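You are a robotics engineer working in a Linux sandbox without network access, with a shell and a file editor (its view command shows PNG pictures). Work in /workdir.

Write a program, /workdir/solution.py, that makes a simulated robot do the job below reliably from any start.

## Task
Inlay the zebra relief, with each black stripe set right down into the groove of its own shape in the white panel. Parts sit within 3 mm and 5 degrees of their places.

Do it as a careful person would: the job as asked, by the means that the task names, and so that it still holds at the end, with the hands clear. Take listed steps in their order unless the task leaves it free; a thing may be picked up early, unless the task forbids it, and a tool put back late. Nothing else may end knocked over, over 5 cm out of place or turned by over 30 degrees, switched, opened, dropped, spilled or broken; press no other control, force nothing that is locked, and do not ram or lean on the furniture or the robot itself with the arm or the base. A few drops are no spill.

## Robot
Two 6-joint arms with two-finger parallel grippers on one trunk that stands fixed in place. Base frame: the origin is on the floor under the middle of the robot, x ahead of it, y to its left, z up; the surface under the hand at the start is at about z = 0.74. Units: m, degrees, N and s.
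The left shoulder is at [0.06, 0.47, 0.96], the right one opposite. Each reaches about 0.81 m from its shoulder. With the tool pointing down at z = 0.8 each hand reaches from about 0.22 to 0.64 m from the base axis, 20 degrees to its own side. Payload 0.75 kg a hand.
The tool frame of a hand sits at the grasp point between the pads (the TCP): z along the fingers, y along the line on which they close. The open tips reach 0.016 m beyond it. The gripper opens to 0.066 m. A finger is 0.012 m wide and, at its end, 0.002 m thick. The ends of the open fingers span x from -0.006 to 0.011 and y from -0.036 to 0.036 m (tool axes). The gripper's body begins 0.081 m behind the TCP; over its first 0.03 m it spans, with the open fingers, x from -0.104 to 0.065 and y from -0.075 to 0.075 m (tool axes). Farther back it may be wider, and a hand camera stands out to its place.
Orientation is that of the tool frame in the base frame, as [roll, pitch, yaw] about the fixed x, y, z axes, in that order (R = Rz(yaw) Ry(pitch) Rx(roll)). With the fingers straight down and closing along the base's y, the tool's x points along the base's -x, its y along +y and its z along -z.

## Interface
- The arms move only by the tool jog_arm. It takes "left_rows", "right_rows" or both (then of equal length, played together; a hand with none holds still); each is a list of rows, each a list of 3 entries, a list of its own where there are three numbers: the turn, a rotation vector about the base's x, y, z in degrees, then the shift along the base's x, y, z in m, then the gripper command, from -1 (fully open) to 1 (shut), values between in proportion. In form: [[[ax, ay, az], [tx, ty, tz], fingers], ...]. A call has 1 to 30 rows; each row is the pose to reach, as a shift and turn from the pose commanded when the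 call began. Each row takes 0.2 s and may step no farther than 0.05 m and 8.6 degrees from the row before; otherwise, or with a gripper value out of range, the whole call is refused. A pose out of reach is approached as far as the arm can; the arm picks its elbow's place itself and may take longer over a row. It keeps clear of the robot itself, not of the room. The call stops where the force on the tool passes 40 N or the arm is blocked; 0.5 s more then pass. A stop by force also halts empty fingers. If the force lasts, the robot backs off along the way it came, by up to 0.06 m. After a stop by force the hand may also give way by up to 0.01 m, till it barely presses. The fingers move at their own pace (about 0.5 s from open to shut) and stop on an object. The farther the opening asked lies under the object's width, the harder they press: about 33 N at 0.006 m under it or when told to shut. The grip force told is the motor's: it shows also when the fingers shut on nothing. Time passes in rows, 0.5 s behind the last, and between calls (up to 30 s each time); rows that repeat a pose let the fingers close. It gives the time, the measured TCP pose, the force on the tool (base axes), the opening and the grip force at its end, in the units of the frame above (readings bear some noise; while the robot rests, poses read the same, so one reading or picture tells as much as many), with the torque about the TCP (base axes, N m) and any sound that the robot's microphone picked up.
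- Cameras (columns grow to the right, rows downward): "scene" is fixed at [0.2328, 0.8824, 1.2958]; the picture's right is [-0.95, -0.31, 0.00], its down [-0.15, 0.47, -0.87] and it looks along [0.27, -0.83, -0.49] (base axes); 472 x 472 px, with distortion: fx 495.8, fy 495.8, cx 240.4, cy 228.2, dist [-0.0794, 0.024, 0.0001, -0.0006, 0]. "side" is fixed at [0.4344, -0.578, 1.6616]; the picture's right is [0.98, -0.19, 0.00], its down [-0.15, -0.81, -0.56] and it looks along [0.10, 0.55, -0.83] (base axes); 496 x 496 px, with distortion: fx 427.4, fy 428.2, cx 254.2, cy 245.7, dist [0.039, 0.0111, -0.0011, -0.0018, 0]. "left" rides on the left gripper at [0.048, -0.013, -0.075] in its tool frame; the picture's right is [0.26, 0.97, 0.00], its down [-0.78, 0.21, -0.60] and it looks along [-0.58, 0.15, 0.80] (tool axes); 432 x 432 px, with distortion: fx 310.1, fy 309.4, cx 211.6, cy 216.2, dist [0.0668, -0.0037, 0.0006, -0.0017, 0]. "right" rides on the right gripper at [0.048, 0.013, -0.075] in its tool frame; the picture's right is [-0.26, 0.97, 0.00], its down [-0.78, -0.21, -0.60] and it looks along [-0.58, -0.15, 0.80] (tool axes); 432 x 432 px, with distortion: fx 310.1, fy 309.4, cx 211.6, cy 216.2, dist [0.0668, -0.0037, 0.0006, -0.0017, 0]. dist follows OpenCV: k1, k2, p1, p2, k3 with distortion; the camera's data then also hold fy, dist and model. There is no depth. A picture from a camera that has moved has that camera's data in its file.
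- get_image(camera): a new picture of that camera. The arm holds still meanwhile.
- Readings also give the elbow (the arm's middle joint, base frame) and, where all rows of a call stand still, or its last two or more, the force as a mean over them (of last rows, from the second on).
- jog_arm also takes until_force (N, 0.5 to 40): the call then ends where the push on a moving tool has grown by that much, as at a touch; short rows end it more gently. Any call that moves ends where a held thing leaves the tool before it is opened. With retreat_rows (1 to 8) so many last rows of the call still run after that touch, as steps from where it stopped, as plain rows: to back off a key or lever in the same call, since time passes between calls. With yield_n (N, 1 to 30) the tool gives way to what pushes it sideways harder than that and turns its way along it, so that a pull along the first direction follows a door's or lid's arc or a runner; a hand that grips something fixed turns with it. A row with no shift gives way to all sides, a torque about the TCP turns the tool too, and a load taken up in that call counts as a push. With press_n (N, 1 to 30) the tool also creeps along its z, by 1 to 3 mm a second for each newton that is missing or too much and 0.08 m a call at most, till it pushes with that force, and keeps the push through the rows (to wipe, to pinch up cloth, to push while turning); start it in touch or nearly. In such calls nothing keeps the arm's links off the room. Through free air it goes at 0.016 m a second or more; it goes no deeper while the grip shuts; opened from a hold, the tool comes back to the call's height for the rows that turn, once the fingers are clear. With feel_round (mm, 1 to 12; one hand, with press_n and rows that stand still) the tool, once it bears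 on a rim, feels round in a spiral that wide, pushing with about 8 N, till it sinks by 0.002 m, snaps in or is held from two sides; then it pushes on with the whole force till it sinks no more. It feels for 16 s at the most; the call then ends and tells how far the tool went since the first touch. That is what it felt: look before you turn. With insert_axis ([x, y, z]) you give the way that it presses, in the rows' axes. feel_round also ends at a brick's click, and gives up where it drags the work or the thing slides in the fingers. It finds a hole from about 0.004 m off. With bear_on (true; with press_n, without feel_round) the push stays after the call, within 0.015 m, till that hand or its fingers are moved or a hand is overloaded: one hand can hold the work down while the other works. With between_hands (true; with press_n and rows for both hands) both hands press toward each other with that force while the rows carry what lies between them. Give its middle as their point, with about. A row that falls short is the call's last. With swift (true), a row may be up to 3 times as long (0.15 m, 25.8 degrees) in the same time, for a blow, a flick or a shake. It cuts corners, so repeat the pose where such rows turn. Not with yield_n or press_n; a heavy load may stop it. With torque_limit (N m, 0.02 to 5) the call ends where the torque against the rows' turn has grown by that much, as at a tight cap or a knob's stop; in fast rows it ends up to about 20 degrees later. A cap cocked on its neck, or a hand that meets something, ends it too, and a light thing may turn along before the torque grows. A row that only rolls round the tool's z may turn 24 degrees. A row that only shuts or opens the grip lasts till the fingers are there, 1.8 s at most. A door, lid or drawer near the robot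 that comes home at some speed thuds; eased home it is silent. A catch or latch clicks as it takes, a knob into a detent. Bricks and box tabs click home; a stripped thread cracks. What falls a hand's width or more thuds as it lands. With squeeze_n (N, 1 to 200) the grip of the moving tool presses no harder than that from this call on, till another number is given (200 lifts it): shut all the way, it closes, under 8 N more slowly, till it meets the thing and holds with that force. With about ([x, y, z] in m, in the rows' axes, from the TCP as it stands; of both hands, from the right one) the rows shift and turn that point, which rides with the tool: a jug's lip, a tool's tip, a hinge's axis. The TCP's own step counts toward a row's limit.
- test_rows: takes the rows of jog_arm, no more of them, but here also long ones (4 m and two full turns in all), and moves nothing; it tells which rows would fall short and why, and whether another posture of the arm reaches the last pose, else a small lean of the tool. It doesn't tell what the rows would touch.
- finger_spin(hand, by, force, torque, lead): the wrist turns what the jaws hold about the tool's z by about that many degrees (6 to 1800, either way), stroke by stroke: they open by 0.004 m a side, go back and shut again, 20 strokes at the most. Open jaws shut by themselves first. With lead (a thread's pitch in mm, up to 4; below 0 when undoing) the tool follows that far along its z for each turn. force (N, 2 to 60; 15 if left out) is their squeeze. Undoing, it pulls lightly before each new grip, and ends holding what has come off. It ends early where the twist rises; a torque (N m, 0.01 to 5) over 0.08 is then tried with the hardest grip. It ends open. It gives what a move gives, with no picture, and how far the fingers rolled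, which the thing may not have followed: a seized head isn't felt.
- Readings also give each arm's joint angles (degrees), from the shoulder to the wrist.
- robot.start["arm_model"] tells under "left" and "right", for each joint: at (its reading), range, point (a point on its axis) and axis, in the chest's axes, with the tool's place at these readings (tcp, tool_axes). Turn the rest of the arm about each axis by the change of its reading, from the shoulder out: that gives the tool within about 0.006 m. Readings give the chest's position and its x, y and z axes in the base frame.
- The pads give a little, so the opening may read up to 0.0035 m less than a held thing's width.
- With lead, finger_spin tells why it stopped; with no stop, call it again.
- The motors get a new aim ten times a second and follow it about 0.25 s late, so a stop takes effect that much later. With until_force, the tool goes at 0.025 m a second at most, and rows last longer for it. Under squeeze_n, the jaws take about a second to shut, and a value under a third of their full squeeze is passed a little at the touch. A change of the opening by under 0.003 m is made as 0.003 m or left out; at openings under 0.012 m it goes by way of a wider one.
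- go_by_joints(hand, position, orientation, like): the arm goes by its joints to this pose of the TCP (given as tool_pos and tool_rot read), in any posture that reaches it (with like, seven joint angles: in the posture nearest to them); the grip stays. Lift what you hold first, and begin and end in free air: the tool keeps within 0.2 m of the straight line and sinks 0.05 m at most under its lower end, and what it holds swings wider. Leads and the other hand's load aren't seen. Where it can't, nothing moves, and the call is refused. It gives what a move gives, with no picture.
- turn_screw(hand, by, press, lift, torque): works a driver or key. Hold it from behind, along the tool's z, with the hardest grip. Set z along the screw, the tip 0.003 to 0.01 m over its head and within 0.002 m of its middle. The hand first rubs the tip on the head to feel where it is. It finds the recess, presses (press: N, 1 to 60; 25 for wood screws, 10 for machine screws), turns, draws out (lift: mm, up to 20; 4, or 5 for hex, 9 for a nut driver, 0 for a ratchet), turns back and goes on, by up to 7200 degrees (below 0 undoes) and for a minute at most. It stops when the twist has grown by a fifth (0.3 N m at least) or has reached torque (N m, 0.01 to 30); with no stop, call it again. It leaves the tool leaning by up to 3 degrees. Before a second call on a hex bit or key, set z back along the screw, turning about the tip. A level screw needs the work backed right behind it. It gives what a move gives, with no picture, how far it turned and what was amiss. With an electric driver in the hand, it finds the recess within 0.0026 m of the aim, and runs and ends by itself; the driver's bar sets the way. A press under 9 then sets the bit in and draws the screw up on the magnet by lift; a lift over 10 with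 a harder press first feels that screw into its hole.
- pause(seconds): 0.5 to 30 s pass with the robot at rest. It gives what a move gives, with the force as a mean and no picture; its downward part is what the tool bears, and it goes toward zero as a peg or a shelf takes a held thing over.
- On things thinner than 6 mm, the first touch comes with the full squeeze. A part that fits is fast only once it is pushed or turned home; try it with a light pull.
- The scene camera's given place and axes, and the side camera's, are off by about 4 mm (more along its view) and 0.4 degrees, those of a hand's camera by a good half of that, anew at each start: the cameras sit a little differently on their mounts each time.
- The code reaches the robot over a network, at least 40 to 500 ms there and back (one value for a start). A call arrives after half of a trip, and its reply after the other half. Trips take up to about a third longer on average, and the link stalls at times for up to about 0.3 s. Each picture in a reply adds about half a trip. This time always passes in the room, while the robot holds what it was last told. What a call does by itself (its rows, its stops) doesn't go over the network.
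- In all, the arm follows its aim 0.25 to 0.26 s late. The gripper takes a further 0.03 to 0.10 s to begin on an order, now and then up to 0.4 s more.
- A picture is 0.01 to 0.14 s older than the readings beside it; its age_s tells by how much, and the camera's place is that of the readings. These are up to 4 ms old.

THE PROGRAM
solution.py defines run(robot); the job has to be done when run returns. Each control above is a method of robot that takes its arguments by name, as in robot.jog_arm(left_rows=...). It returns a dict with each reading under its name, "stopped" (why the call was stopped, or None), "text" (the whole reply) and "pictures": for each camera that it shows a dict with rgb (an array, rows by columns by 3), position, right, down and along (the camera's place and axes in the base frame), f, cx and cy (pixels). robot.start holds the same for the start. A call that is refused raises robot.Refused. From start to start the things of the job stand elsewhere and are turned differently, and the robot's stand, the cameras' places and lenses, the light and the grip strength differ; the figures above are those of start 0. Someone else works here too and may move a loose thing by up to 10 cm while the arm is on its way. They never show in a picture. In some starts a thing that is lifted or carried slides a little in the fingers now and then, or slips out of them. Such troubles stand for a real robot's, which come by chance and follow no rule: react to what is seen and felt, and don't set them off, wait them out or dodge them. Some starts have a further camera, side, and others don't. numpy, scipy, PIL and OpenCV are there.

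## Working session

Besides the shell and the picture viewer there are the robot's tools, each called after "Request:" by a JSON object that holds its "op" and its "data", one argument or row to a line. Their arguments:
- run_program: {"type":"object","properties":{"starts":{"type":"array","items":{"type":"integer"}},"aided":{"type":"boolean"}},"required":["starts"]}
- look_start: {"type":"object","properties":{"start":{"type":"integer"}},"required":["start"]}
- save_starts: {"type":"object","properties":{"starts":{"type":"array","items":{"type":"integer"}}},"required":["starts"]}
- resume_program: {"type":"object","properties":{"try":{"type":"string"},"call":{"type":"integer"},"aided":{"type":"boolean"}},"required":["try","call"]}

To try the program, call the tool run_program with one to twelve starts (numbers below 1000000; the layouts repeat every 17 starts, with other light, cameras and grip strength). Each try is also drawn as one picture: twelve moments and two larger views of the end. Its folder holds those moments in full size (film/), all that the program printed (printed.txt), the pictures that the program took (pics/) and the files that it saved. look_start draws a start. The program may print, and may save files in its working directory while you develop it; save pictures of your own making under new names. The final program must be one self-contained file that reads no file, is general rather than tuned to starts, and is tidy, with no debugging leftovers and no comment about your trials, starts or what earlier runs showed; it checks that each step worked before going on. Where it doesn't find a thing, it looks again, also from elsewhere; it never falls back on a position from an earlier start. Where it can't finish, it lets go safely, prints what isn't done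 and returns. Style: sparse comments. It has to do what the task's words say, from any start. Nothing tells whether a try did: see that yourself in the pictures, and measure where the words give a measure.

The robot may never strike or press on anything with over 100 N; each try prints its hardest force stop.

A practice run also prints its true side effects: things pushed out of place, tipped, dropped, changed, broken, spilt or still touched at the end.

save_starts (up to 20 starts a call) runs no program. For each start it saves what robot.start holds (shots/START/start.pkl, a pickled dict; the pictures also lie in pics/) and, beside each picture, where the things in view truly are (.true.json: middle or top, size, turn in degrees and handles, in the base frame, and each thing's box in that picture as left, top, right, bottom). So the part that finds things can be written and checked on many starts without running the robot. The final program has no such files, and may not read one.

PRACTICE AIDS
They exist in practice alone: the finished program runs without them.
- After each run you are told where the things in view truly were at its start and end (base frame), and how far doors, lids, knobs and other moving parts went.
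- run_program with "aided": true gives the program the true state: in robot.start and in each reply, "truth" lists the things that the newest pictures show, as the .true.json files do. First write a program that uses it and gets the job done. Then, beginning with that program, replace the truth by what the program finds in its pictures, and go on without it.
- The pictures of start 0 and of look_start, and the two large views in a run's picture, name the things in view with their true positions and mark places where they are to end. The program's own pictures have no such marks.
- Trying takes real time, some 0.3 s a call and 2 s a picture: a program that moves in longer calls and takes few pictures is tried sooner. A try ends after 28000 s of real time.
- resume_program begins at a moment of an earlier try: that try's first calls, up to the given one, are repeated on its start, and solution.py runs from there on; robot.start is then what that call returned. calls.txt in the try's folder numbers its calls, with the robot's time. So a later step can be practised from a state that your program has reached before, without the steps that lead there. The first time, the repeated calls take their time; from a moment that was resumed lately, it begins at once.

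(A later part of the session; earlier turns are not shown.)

View /workdir/view/all_scene.png

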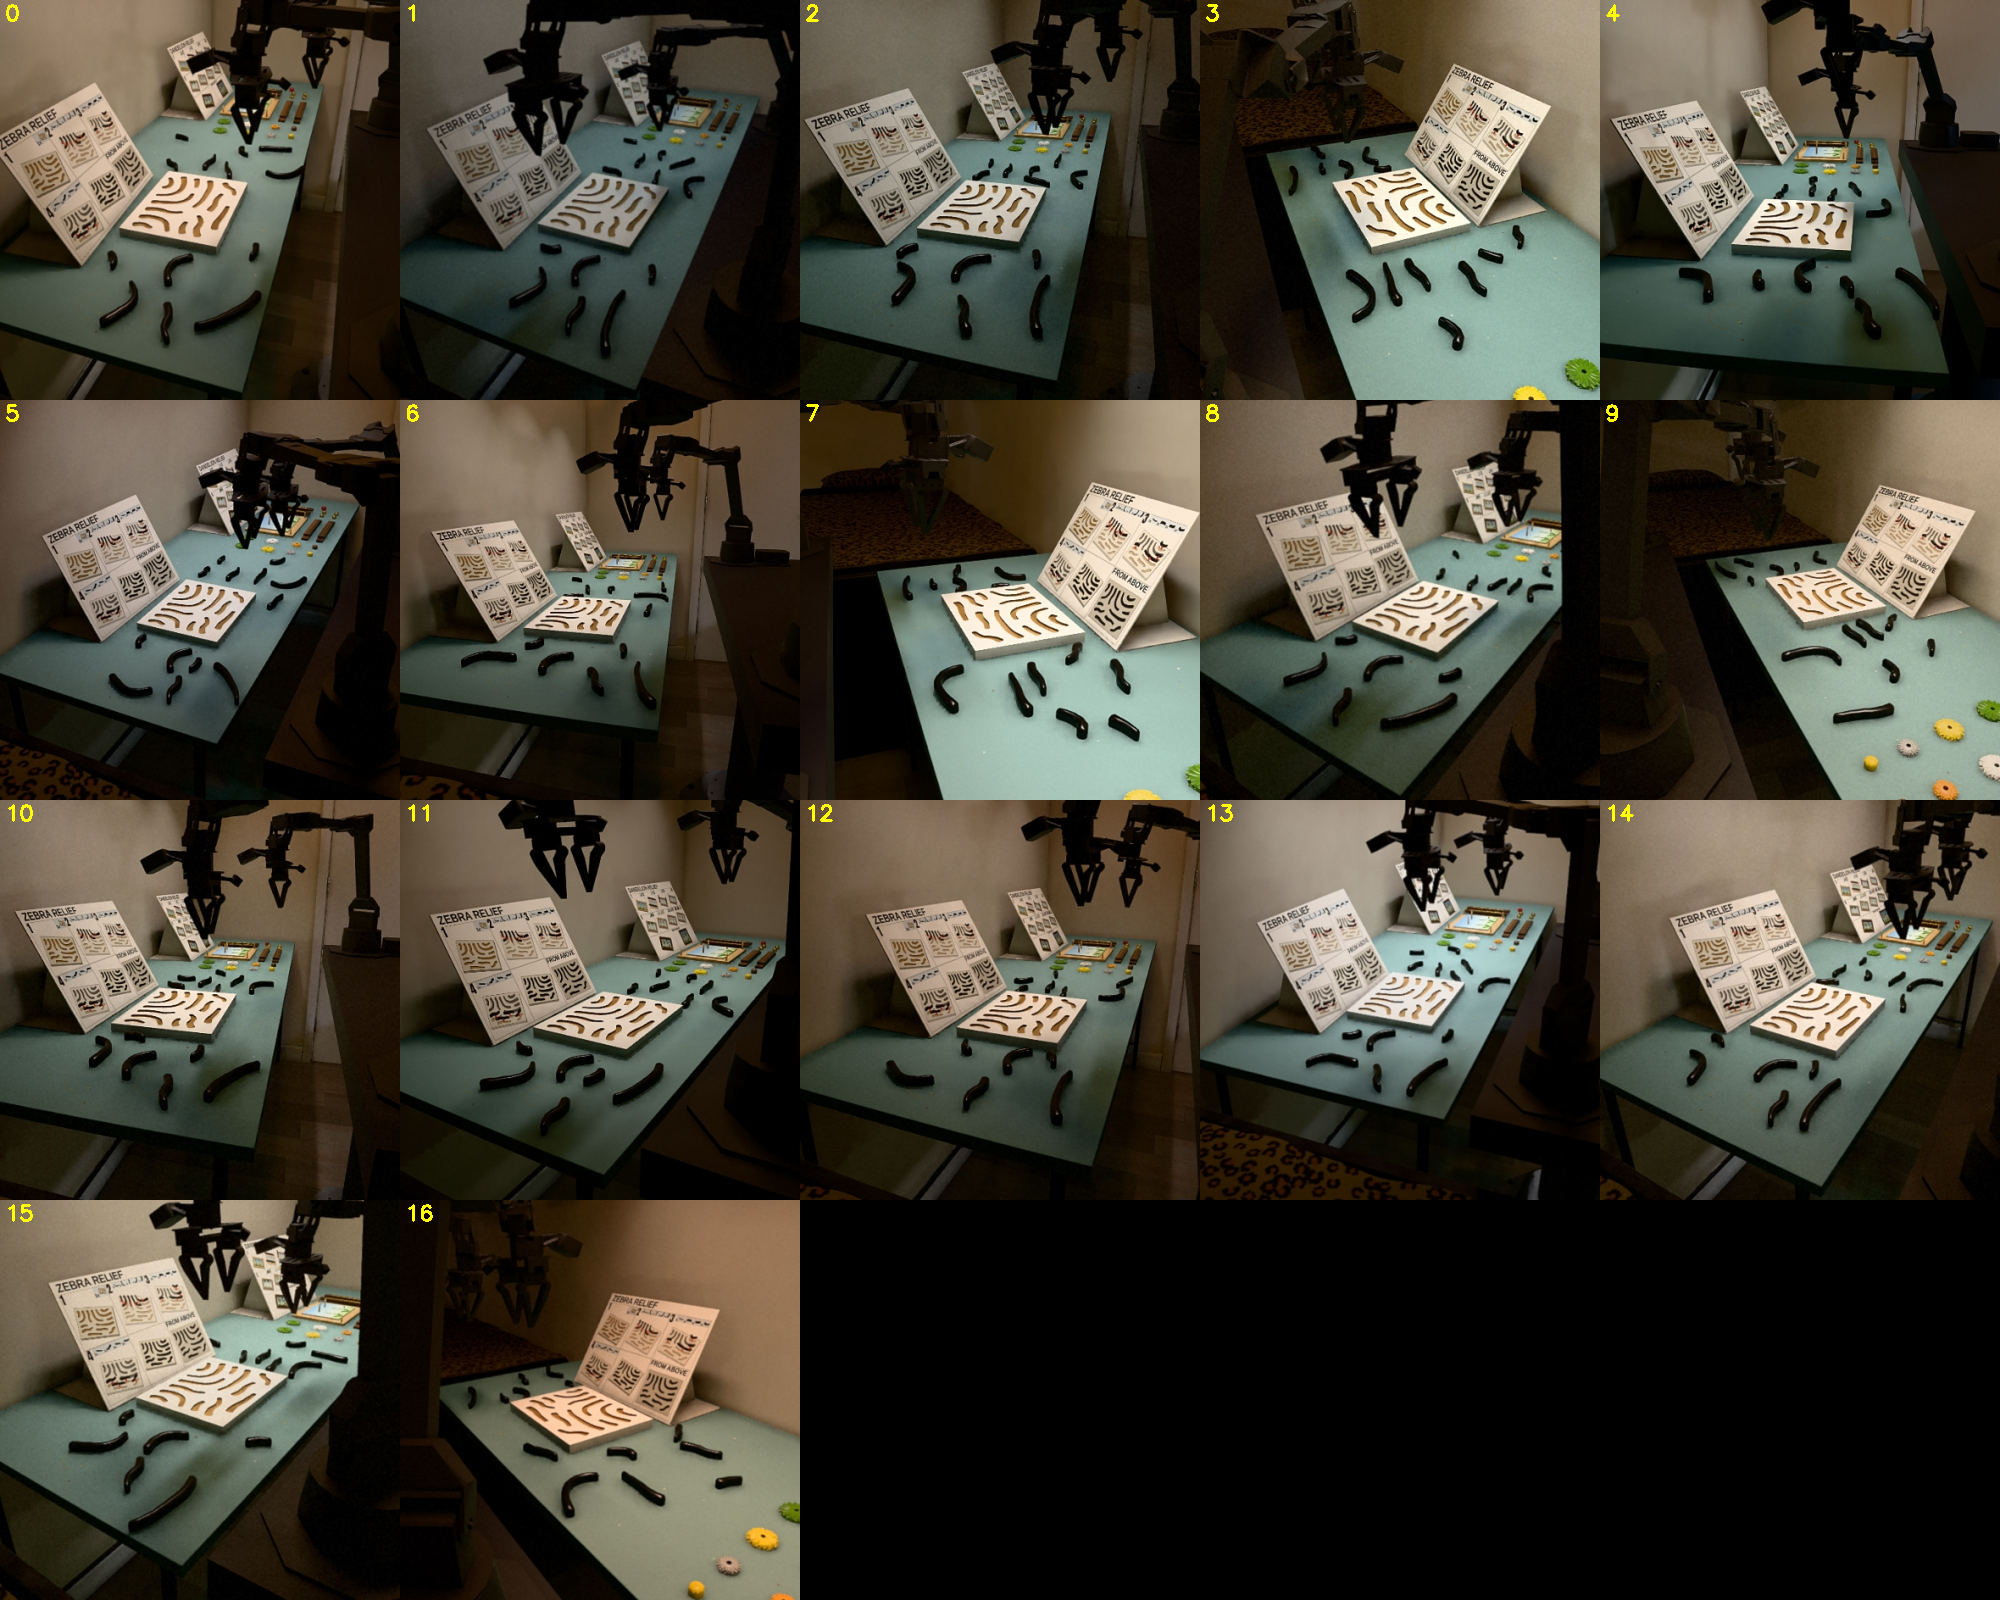

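View /workdir/view/all_left.png

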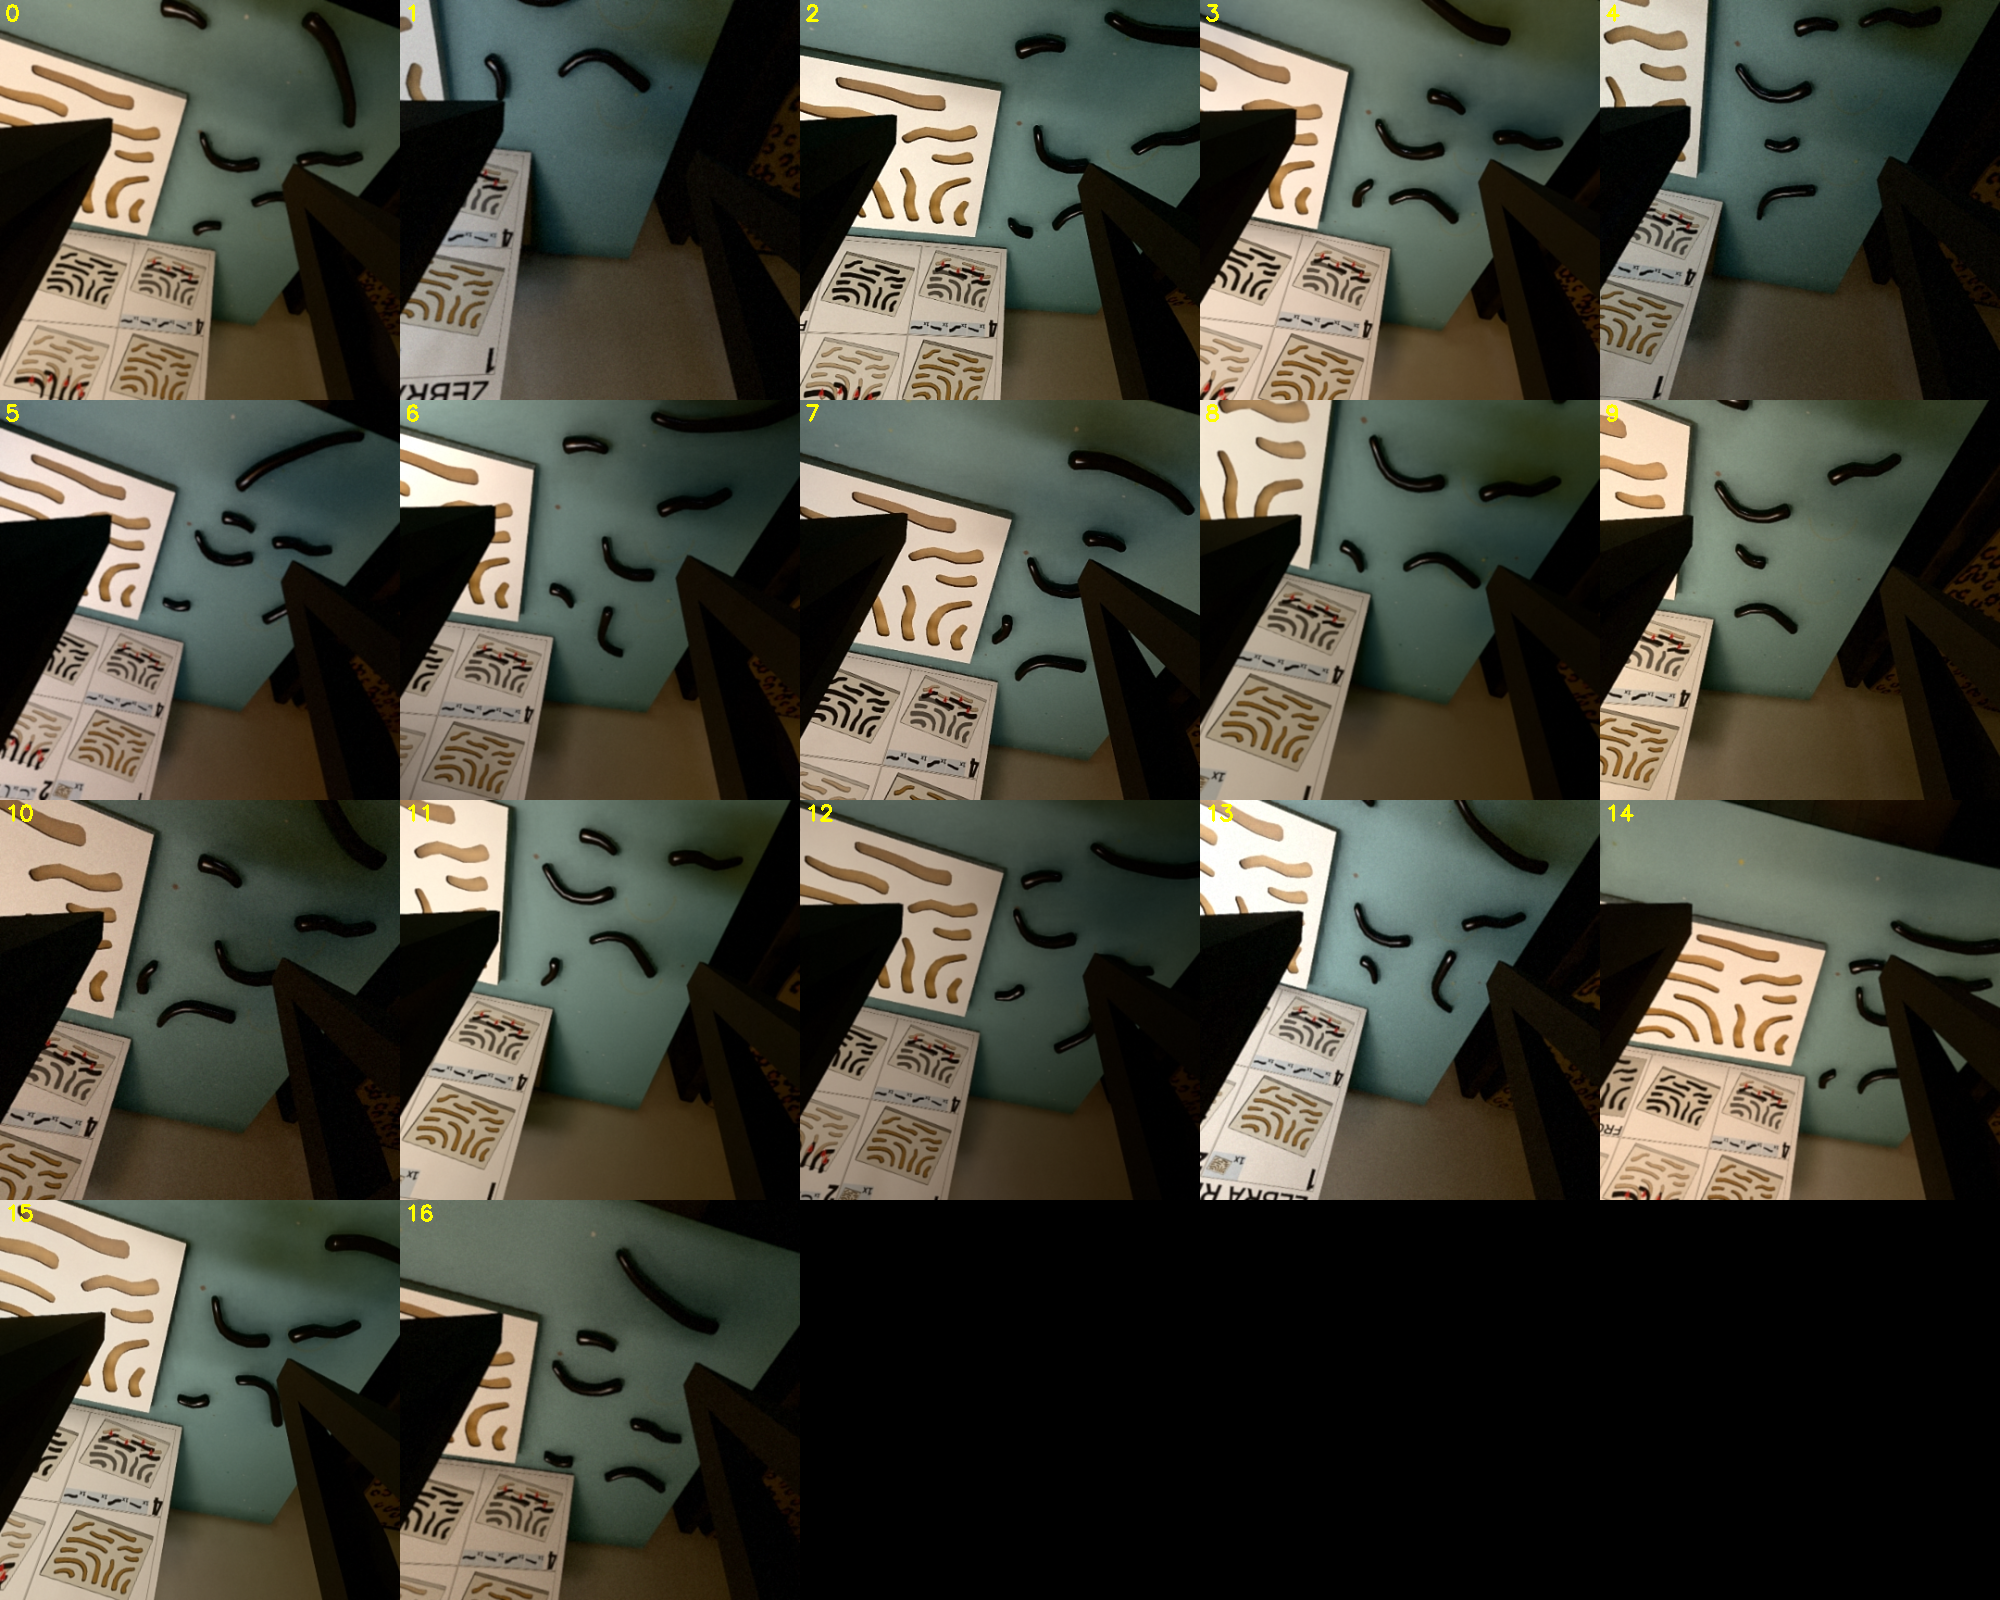

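Request:
{"op": "look_start", "data": {
  "start": 7
}}

```text
time_s: 0.0
left_tool_pos: [0.3788, 0.1781, 0.9901]
left_tool_rot: [179.7, -0.4, 180.0]
left_wrist_force: [-0.6, -0.1, 0.6]
left_wrist_torque: [0.02, 0.02, 0.01]
left_gripper_width: 0.0659
left_gripper_force: 0.1
left_joint angles: [42.5, 15.4, 0.0, 83.0, 0.1, 82.2, 42.4]
left_elbow: [0.1609, 0.3772, 1.233]
right_tool_pos: [0.3465, -0.0717, 1.0083]
right_tool_rot: [-179.3, -0.4, -180.0]
right_wrist_force: [-0.8, 0.4, 0.3]
right_wrist_torque: [0.0, -0.02, -0.01]
right_gripper_width: 0.0659
right_gripper_force: 0.2
right_joint angles: [54.3, 28.1, 0.0, 59.7, -0.1, 93.0, 54.2]
right_elbow: [0.1729, -0.3129, 1.1969]
chest position: [0.0, -0.0002, 0.96]
chest axes: [[1.0, 0.0, 0.0], [0.0, 1.0, 0.0], [0.0, 0.0, 1.0]]
pictures: runs/002_start7/pics/000_scene.png, runs/002_start7/pics/000_right.png, runs/002_start7/pics/000_left.png, runs/002_start7/pics/000_side.png
```

View /workdir/view/all_side.png

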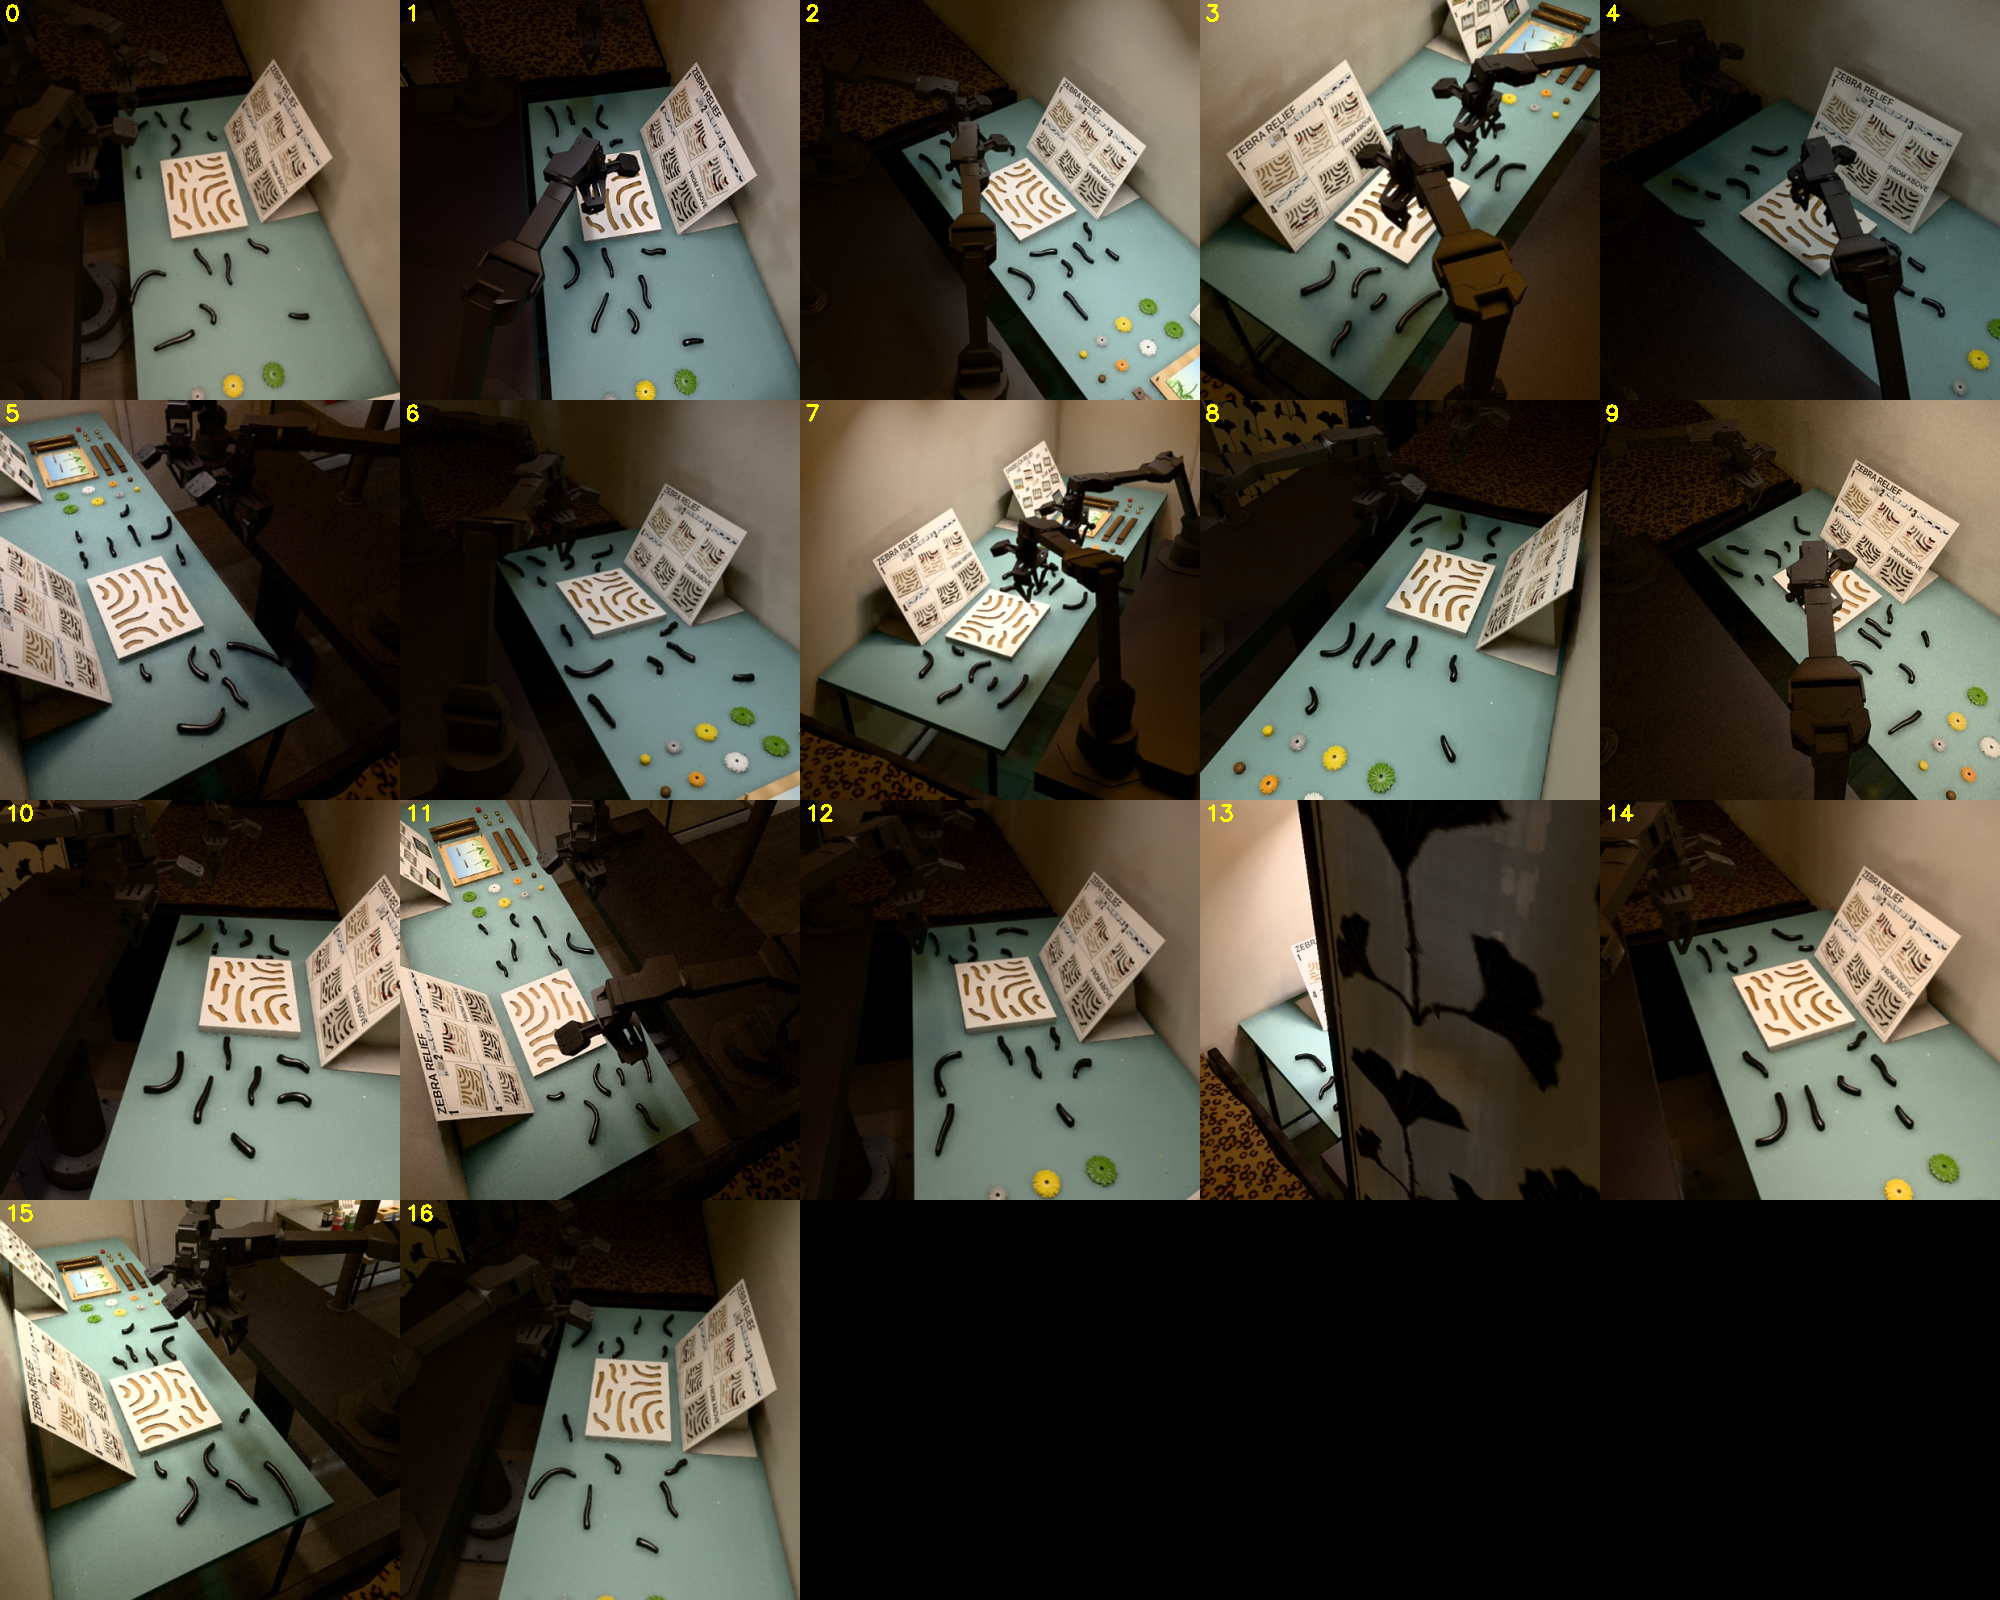

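```bash
cd /workdir; ls -R runs | head -30; python3 -c "
import cv2
a=cv2.imread('runs/002_start7/pics/000_scene.png'); b=cv2.imread('shots/7/pics/000_scene.png')
import numpy as np
cv2.imwrite('view/t.png',np.hstack([cv2.resize(a,None,fx=2,fy=2,interpolation=cv2.INTER_CUBIC),cv2.resize(b[60:300,232:472],(944,944),interpolation=cv2.INTER_CUBIC)]))
"
```

```text
runs:
002_start7

runs/002_start7:
pics

runs/002_start7/pics:
000_left.json
000_left.png
000_right.json
000_right.png
000_scene.json
000_scene.png
000_side.json
000_side.png
```

View /workdir/view/t.png

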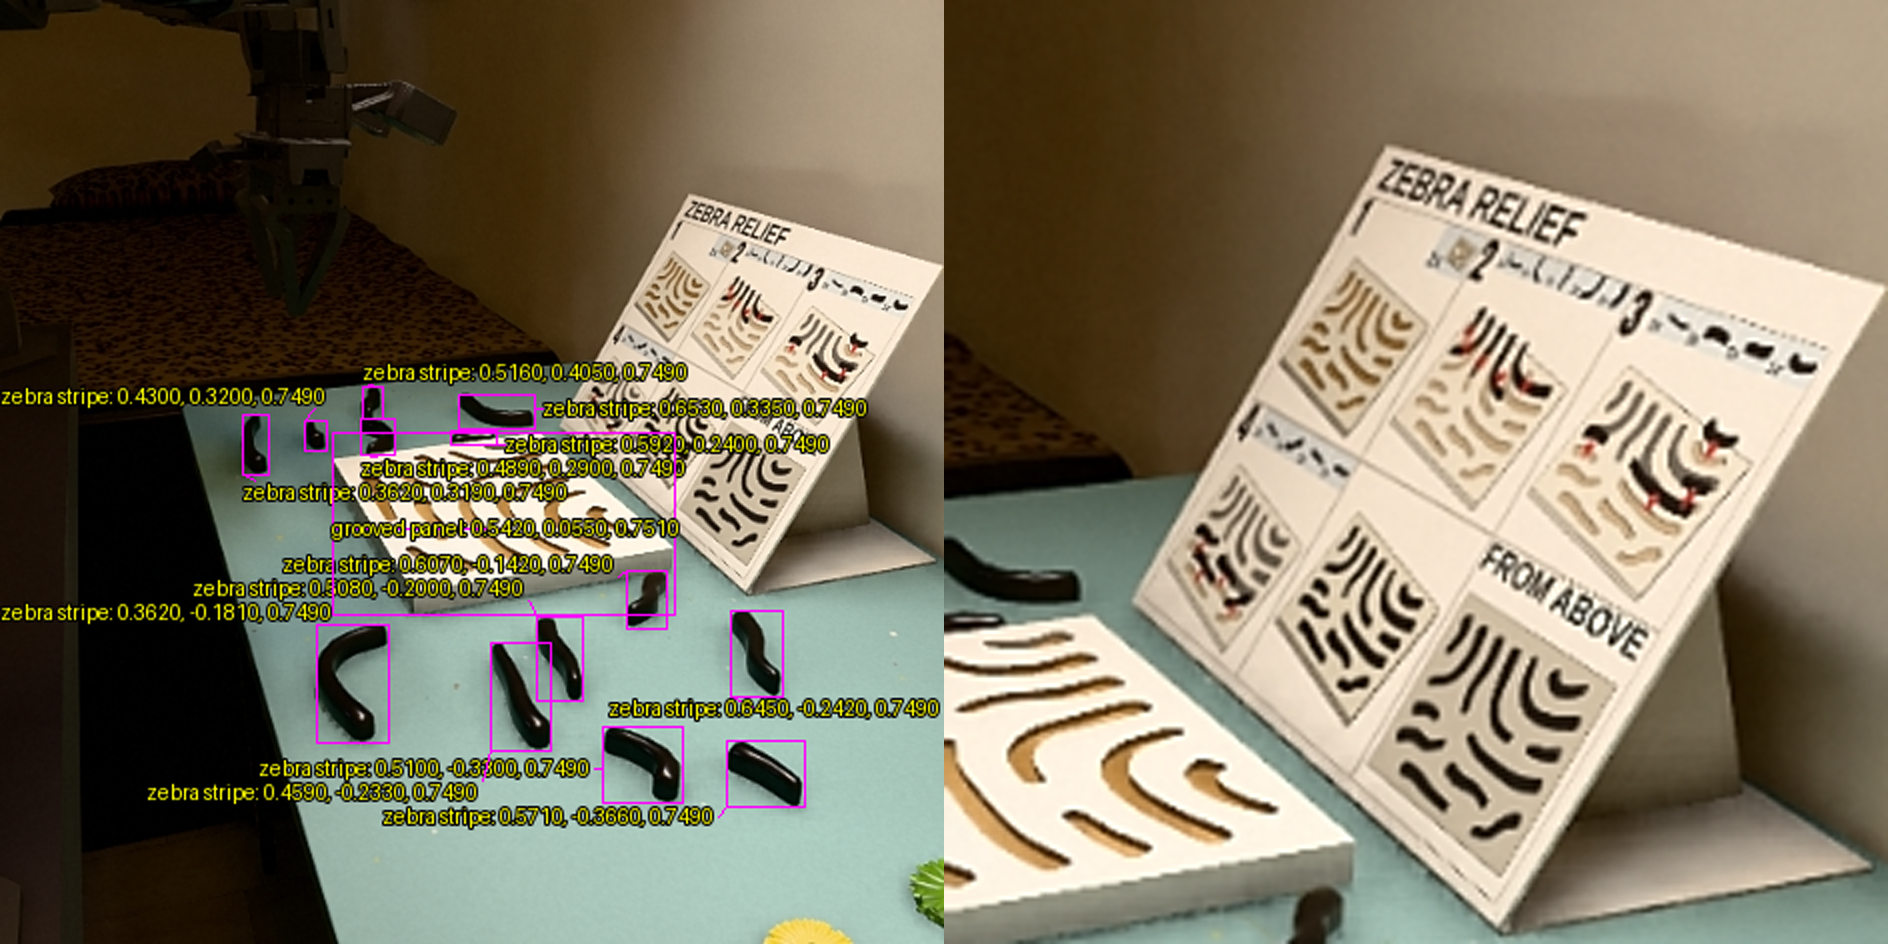

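```bash
cd /workdir; mkdir -p dev; cat > dev/mv.py <<'EOF'
import numpy as np, pickle
from scipy.spatial.transform import Rotation as Rot
def rot(rpy): return Rot.from_euler('xyz', rpy, degrees=True)
def down(yaw=0, pitch=0):
    return Rot.from_euler('z', yaw, degrees=True)*Rot.from_euler('y', pitch, degrees=True)*rot([180,0,180])
class Arm:
    def __init__(s, robot, side, log):
        s.r=robot; s.side=side; s.last=robot.start; s.log=log
        s.p=np.array(robot.start[side+'_tool_pos']); s.R=rot(robot.start[side+'_tool_rot']); s.g=-1
    def meas(s): return np.array(s.last[s.side+'_tool_pos']), rot(s.last[s.side+'_tool_rot'])
    def go(s,p,R,g=None,step=0.04,hold=1,**kw):
        if g is not None: s.g=g
        d=np.array(p)-s.p; w=(R*s.R.inv()).as_rotvec(degrees=True)
        n=max(1,int(np.ceil(max(np.linalg.norm(d)/step,np.linalg.norm(w)/8))))
        rows=[[list(w*k/n),list(d*k/n),s.g] for k in range(1,n+1)]
        rows+=[rows[-1]]*hold
        s.last=s.r.jog_arm(**{s.side+'_rows':rows},**kw)
        s.p=np.array(p,float); s.R=R
        mp,mR=s.meas()
        print(s.side,'cmd',s.p.round(4),'err',((mp-s.p)*1000).round(1),(mR*R.inv()).as_rotvec(degrees=True).round(2),'F',s.last[s.side+'_wrist_force'],'w',s.last[s.side+'_gripper_width'],s.last['stopped'],list(s.last.get('pictures',{})), s.last['time_s'])
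        return s.last
    def snap(s,tag,cam=None):
        r=s.r.get_image(camera=cam or s.side)
        s.log.append((tag,cam or s.side,r,s.last)); return r
EOF
cat dev/mv.py > solution.py; cat >> solution.py <<'EOF'
def run(robot):
    log=[]
    L=Arm(robot,'left',log); R=Arm(robot,'right',log)
    r=R.go([0.30,-0.35,1.0],down(0)); print(r['text']); print(r.keys())
    r=L.go([0.40,0.055,1.0],down(0,15)); r=L.snap('a'); print(r['text']); print(r.keys())
    L.go([0.46,0.03,0.98],down(0,25)); L.snap('a')
    for x in (0.40,0.47,0.54):
        for y in (0.14,0.04,-0.06):
            L.go([x,y,0.87],down(0,15)); L.snap('b')
    L.go([0.45,0.05,0.95],down(0,0))
    for yaw in (-90,90):
        L.go([0.5,0.05,0.95],down(0,0))
        for x in (0.48,0.56):
            for y in (0.14,0.04,-0.04):
                L.go([x,y,0.85],down(yaw,0)); L.snap('c')
        L.snap('s','scene'); L.snap('s','side')
    L.go([0.5,0.05,0.9],down(0,0))
    L.go([0.5,0.05,0.81],down(0,0))
    for g in (-1,-0.5,0,0.3,0.5,0.6,0.7,1):
        L.go(L.p,L.R,g,hold=4); L.snap('g')
    L.snap('s','scene'); L.snap('s','side')
    L.go([0.45,0.3,0.95],down(0,0),-1)
    L.go([0.35,0.4,0.95],down(0,0),-1)
    R.go([0.45,0.0,0.9],down(0,0)); R.snap('r')
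    R.go([0.5,0.05,0.81],down(0,0))
    for g in (-1,-0.5,0,0.3,0.5,0.6,0.7,1):
        R.go(R.p,R.R,g,hold=4); R.snap('g')
    R.go([0.45,0.0,0.95],down(0,0),-1)
    pickle.dump(log,open('log.pkl','wb'))
EOF
```

```text
(no output)
```

Request:
{"op": "run_program", "data": {
  "starts": [7],
  "aided": true
}}

```text
start 7: the program ran to its end; ended at 98 s after 96 calls; force stops 0; side effects: none; picture: runs/003_start7/film.png
truly, at the start (base frame, m): zebra stripe middle [0.592, 0.24, 0.749], turned 80.0 degrees; zebra stripe middle [0.489, 0.29, 0.749], turned 14.0 degrees; zebra stripe middle [0.645, -0.242, 0.749], turned -24.0 degrees; zebra stripe middle [0.653, 0.335, 0.749], turned -10.0 degrees; zebra stripe middle [0.362, -0.181, 0.749], turned -95.0 degrees; zebra stripe middle [0.51, -0.33, 0.749], turned 98.0 degrees; zebra stripe middle [0.571, -0.366, 0.749], turned 92.0 degrees; zebra stripe middle [0.43, 0.32, 0.749], turned 81.0 degrees; zebra stripe middle [0.362, 0.319, 0.749], turned -98.0 degrees; zebra stripe middle [0.516, 0.405, 0.749], turned -124.0 degrees; zebra stripe middle [0.508, -0.2, 0.749], turned -94.0 degrees; zebra stripe middle [0.607, -0.142, 0.749], turned 6.0 degrees; zebra stripe middle [0.459, -0.233, 0.749], turned 88.0 degrees; grooved panel middle [0.542, 0.055, 0.751], turned -90.0 degrees
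truly, at the end (base frame, m): zebra stripe middle [0.592, 0.24, 0.749], turned 80.0 degrees; zebra stripe middle [0.489, 0.29, 0.749], turned 14.0 degrees; zebra stripe middle [0.645, -0.242, 0.749], turned -24.0 degrees; zebra stripe middle [0.653, 0.335, 0.749], turned -10.0 degrees; zebra stripe middle [0.362, -0.181, 0.749], turned -95.0 degrees; zebra stripe middle [0.51, -0.33, 0.749], turned 98.0 degrees; zebra stripe middle [0.571, -0.366, 0.749], turned 92.0 degrees; zebra stripe middle [0.43, 0.32, 0.749], turned 81.0 degrees; zebra stripe middle [0.362, 0.319, 0.749], turned -98.0 degrees; zebra stripe middle [0.516, 0.405, 0.749], turned -124.0 degrees; zebra stripe middle [0.508, -0.2, 0.749], turned -94.0 degrees; zebra stripe middle [0.607, -0.142, 0.749], turned 6.0 degrees; zebra stripe middle [0.459, -0.233, 0.749], turned 88.0 degrees; grooved panel middle [0.542, 0.055, 0.751], turned -90.0 degrees
3   -0.14] F [8.8, -8.2, -2.5] w 0.0659 None [] 55.3
left cmd [0.5  0.05 0.81] err [-66.  144.8  26.6] [ -0.6  -11.5   -0.06] F [3.2, -1.9, 5.1] w 0.0659 None [] 56.7
left cmd [0.5  0.05 0.81] err [-66.2 145.   26.1] [ -0.5  -11.5   -0.05] F [0.7, -1.9, 6.1] w 0.0659 None [] 58.4
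left cmd [0.5  0.05 0.81] err [-66.7 145.5  24.7] [ -0.4  -11.4   -0.04] F [-0.8, 2.5, 4.0] w 0.05 None [] 60.6
left cmd [0.5  0.05 0.81] err [-67.  145.6  23.1] [ -0.5  -11.5   -0.05] F [2.8, -3.8, 4.8] w 0.033 None [] 62.4
left cmd [0.5  0.05 0.81] err [-67.3 146.   22.9] [ -0.41 -11.4   -0.14] F [-7.9, 7.1, 1.4] w 0.0231 None [] 64.4
left cmd [0.5  0.05 0.81] err [-66.8 146.3  23. ] [ -0.2  -11.6   -0.02] F [0.3, -0.2, 3.1] w 0.016 None [] 66.5
left cmd [0.5  0.05 0.81] err [-67.4 145.7  22.9] [ -0.39 -11.4    0.06] F [-7.6, 6.5, 1.6] w 0.013 None [] 68.3
left cmd [0.5  0.05 0.81] err [-66.6 146.1  22.8] [ -0.18 -11.6    0.18] F [1.6, -0.4, 3.5] w 0.0101 None [] 70.2
left cmd [0.5  0.05 0.81] err [-67.8 145.1  22.7] [ -0.33 -11.3   -0.33] F [-5.4, 5.3, 0.2] w 0.0 None [] 72.2
left cmd [0.45 0.3  0.95] err [-67.3 144.1  19.1] [ -0.79 -10.3    0.03] F [4.0, -0.8, -6.6] w 0.0659 None [] 75.2
left cmd [0.35 0.4  0.95] err [-64.5 145.8  24.9] [ -1.19 -11.2   -0.02] F [12.0, 3.7, 0.2] w 0.0659 None [] 76.8
right cmd [0.45 0.   0.9 ] err [ -8.2 -22.2   8.1] [ 0.5 -0.1 -0.1] F [-7.7, -10.7, -1.0] w 0.0659 None [] 79.7
right cmd [0.5  0.05 0.81] err [-58.1 -71.5  98. ] [ 0.6 -0.1 -0.1] F [-1.0, -3.2, 2.9] w 0.0659 None [] 80.7
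right cmd [0.5  0.05 0.81] err [-58.2 -71.4  97.7] [ 0.5 -0.1 -0.1] F [-1.4, -3.0, 2.3] w 0.0659 None [] 82.4
right cmd [0.5  0.05 0.81] err [-58.1 -71.5  96.8] [ 0.5 -0.1  0. ] F [-4.9, -6.6, 0.6] w 0.05 None [] 84.4
right cmd [0.5  0.05 0.81] err [-58.1 -71.3  96.3] [ 0.5 -0.1  0. ] F [2.3, 2.5, 4.1] w 0.033 None [] 86.4
right cmd [0.5  0.05 0.81] err [-58.4 -71.5  94.8] [ 0.4 -0.   0. ] F [3.2, 3.6, 4.1] w 0.0231 None [] 88.4
right cmd [0.5  0.05 0.81] err [-58.5 -71.5  94.5] [ 0.4 -0.   0. ] F [-4.4, -5.0, 0.4] w 0.017 None [] 90.3
right cmd [0.5  0.05 0.81] err [-58.5 -71.4  94.5] [ 0.4 -0.   0. ] F [-4.8, -5.7, 0.7] w 0.013 None [] 92.1
right cmd [0.5  0.05 0.81] err [-58.5 -71.3  94.5] [ 0.4 -0.   0. ] F [-4.1, -5.2, 0.6] w 0.0101 None [] 94.0
right cmd [0.5  0.05 0.81] err [-58.6 -71.2  94.5] [ 0.4 -0.   0. ] F [-4.9, -5.5, 0.9] w 0.0 None [] 96.0
right cmd [0.45 0.   0.95] err [-52.7 -62.1  79.3] [-0.7  0.7  0.1] F [18.8, 21.8, 6.8] w 0.0659 None [] 97.8
```

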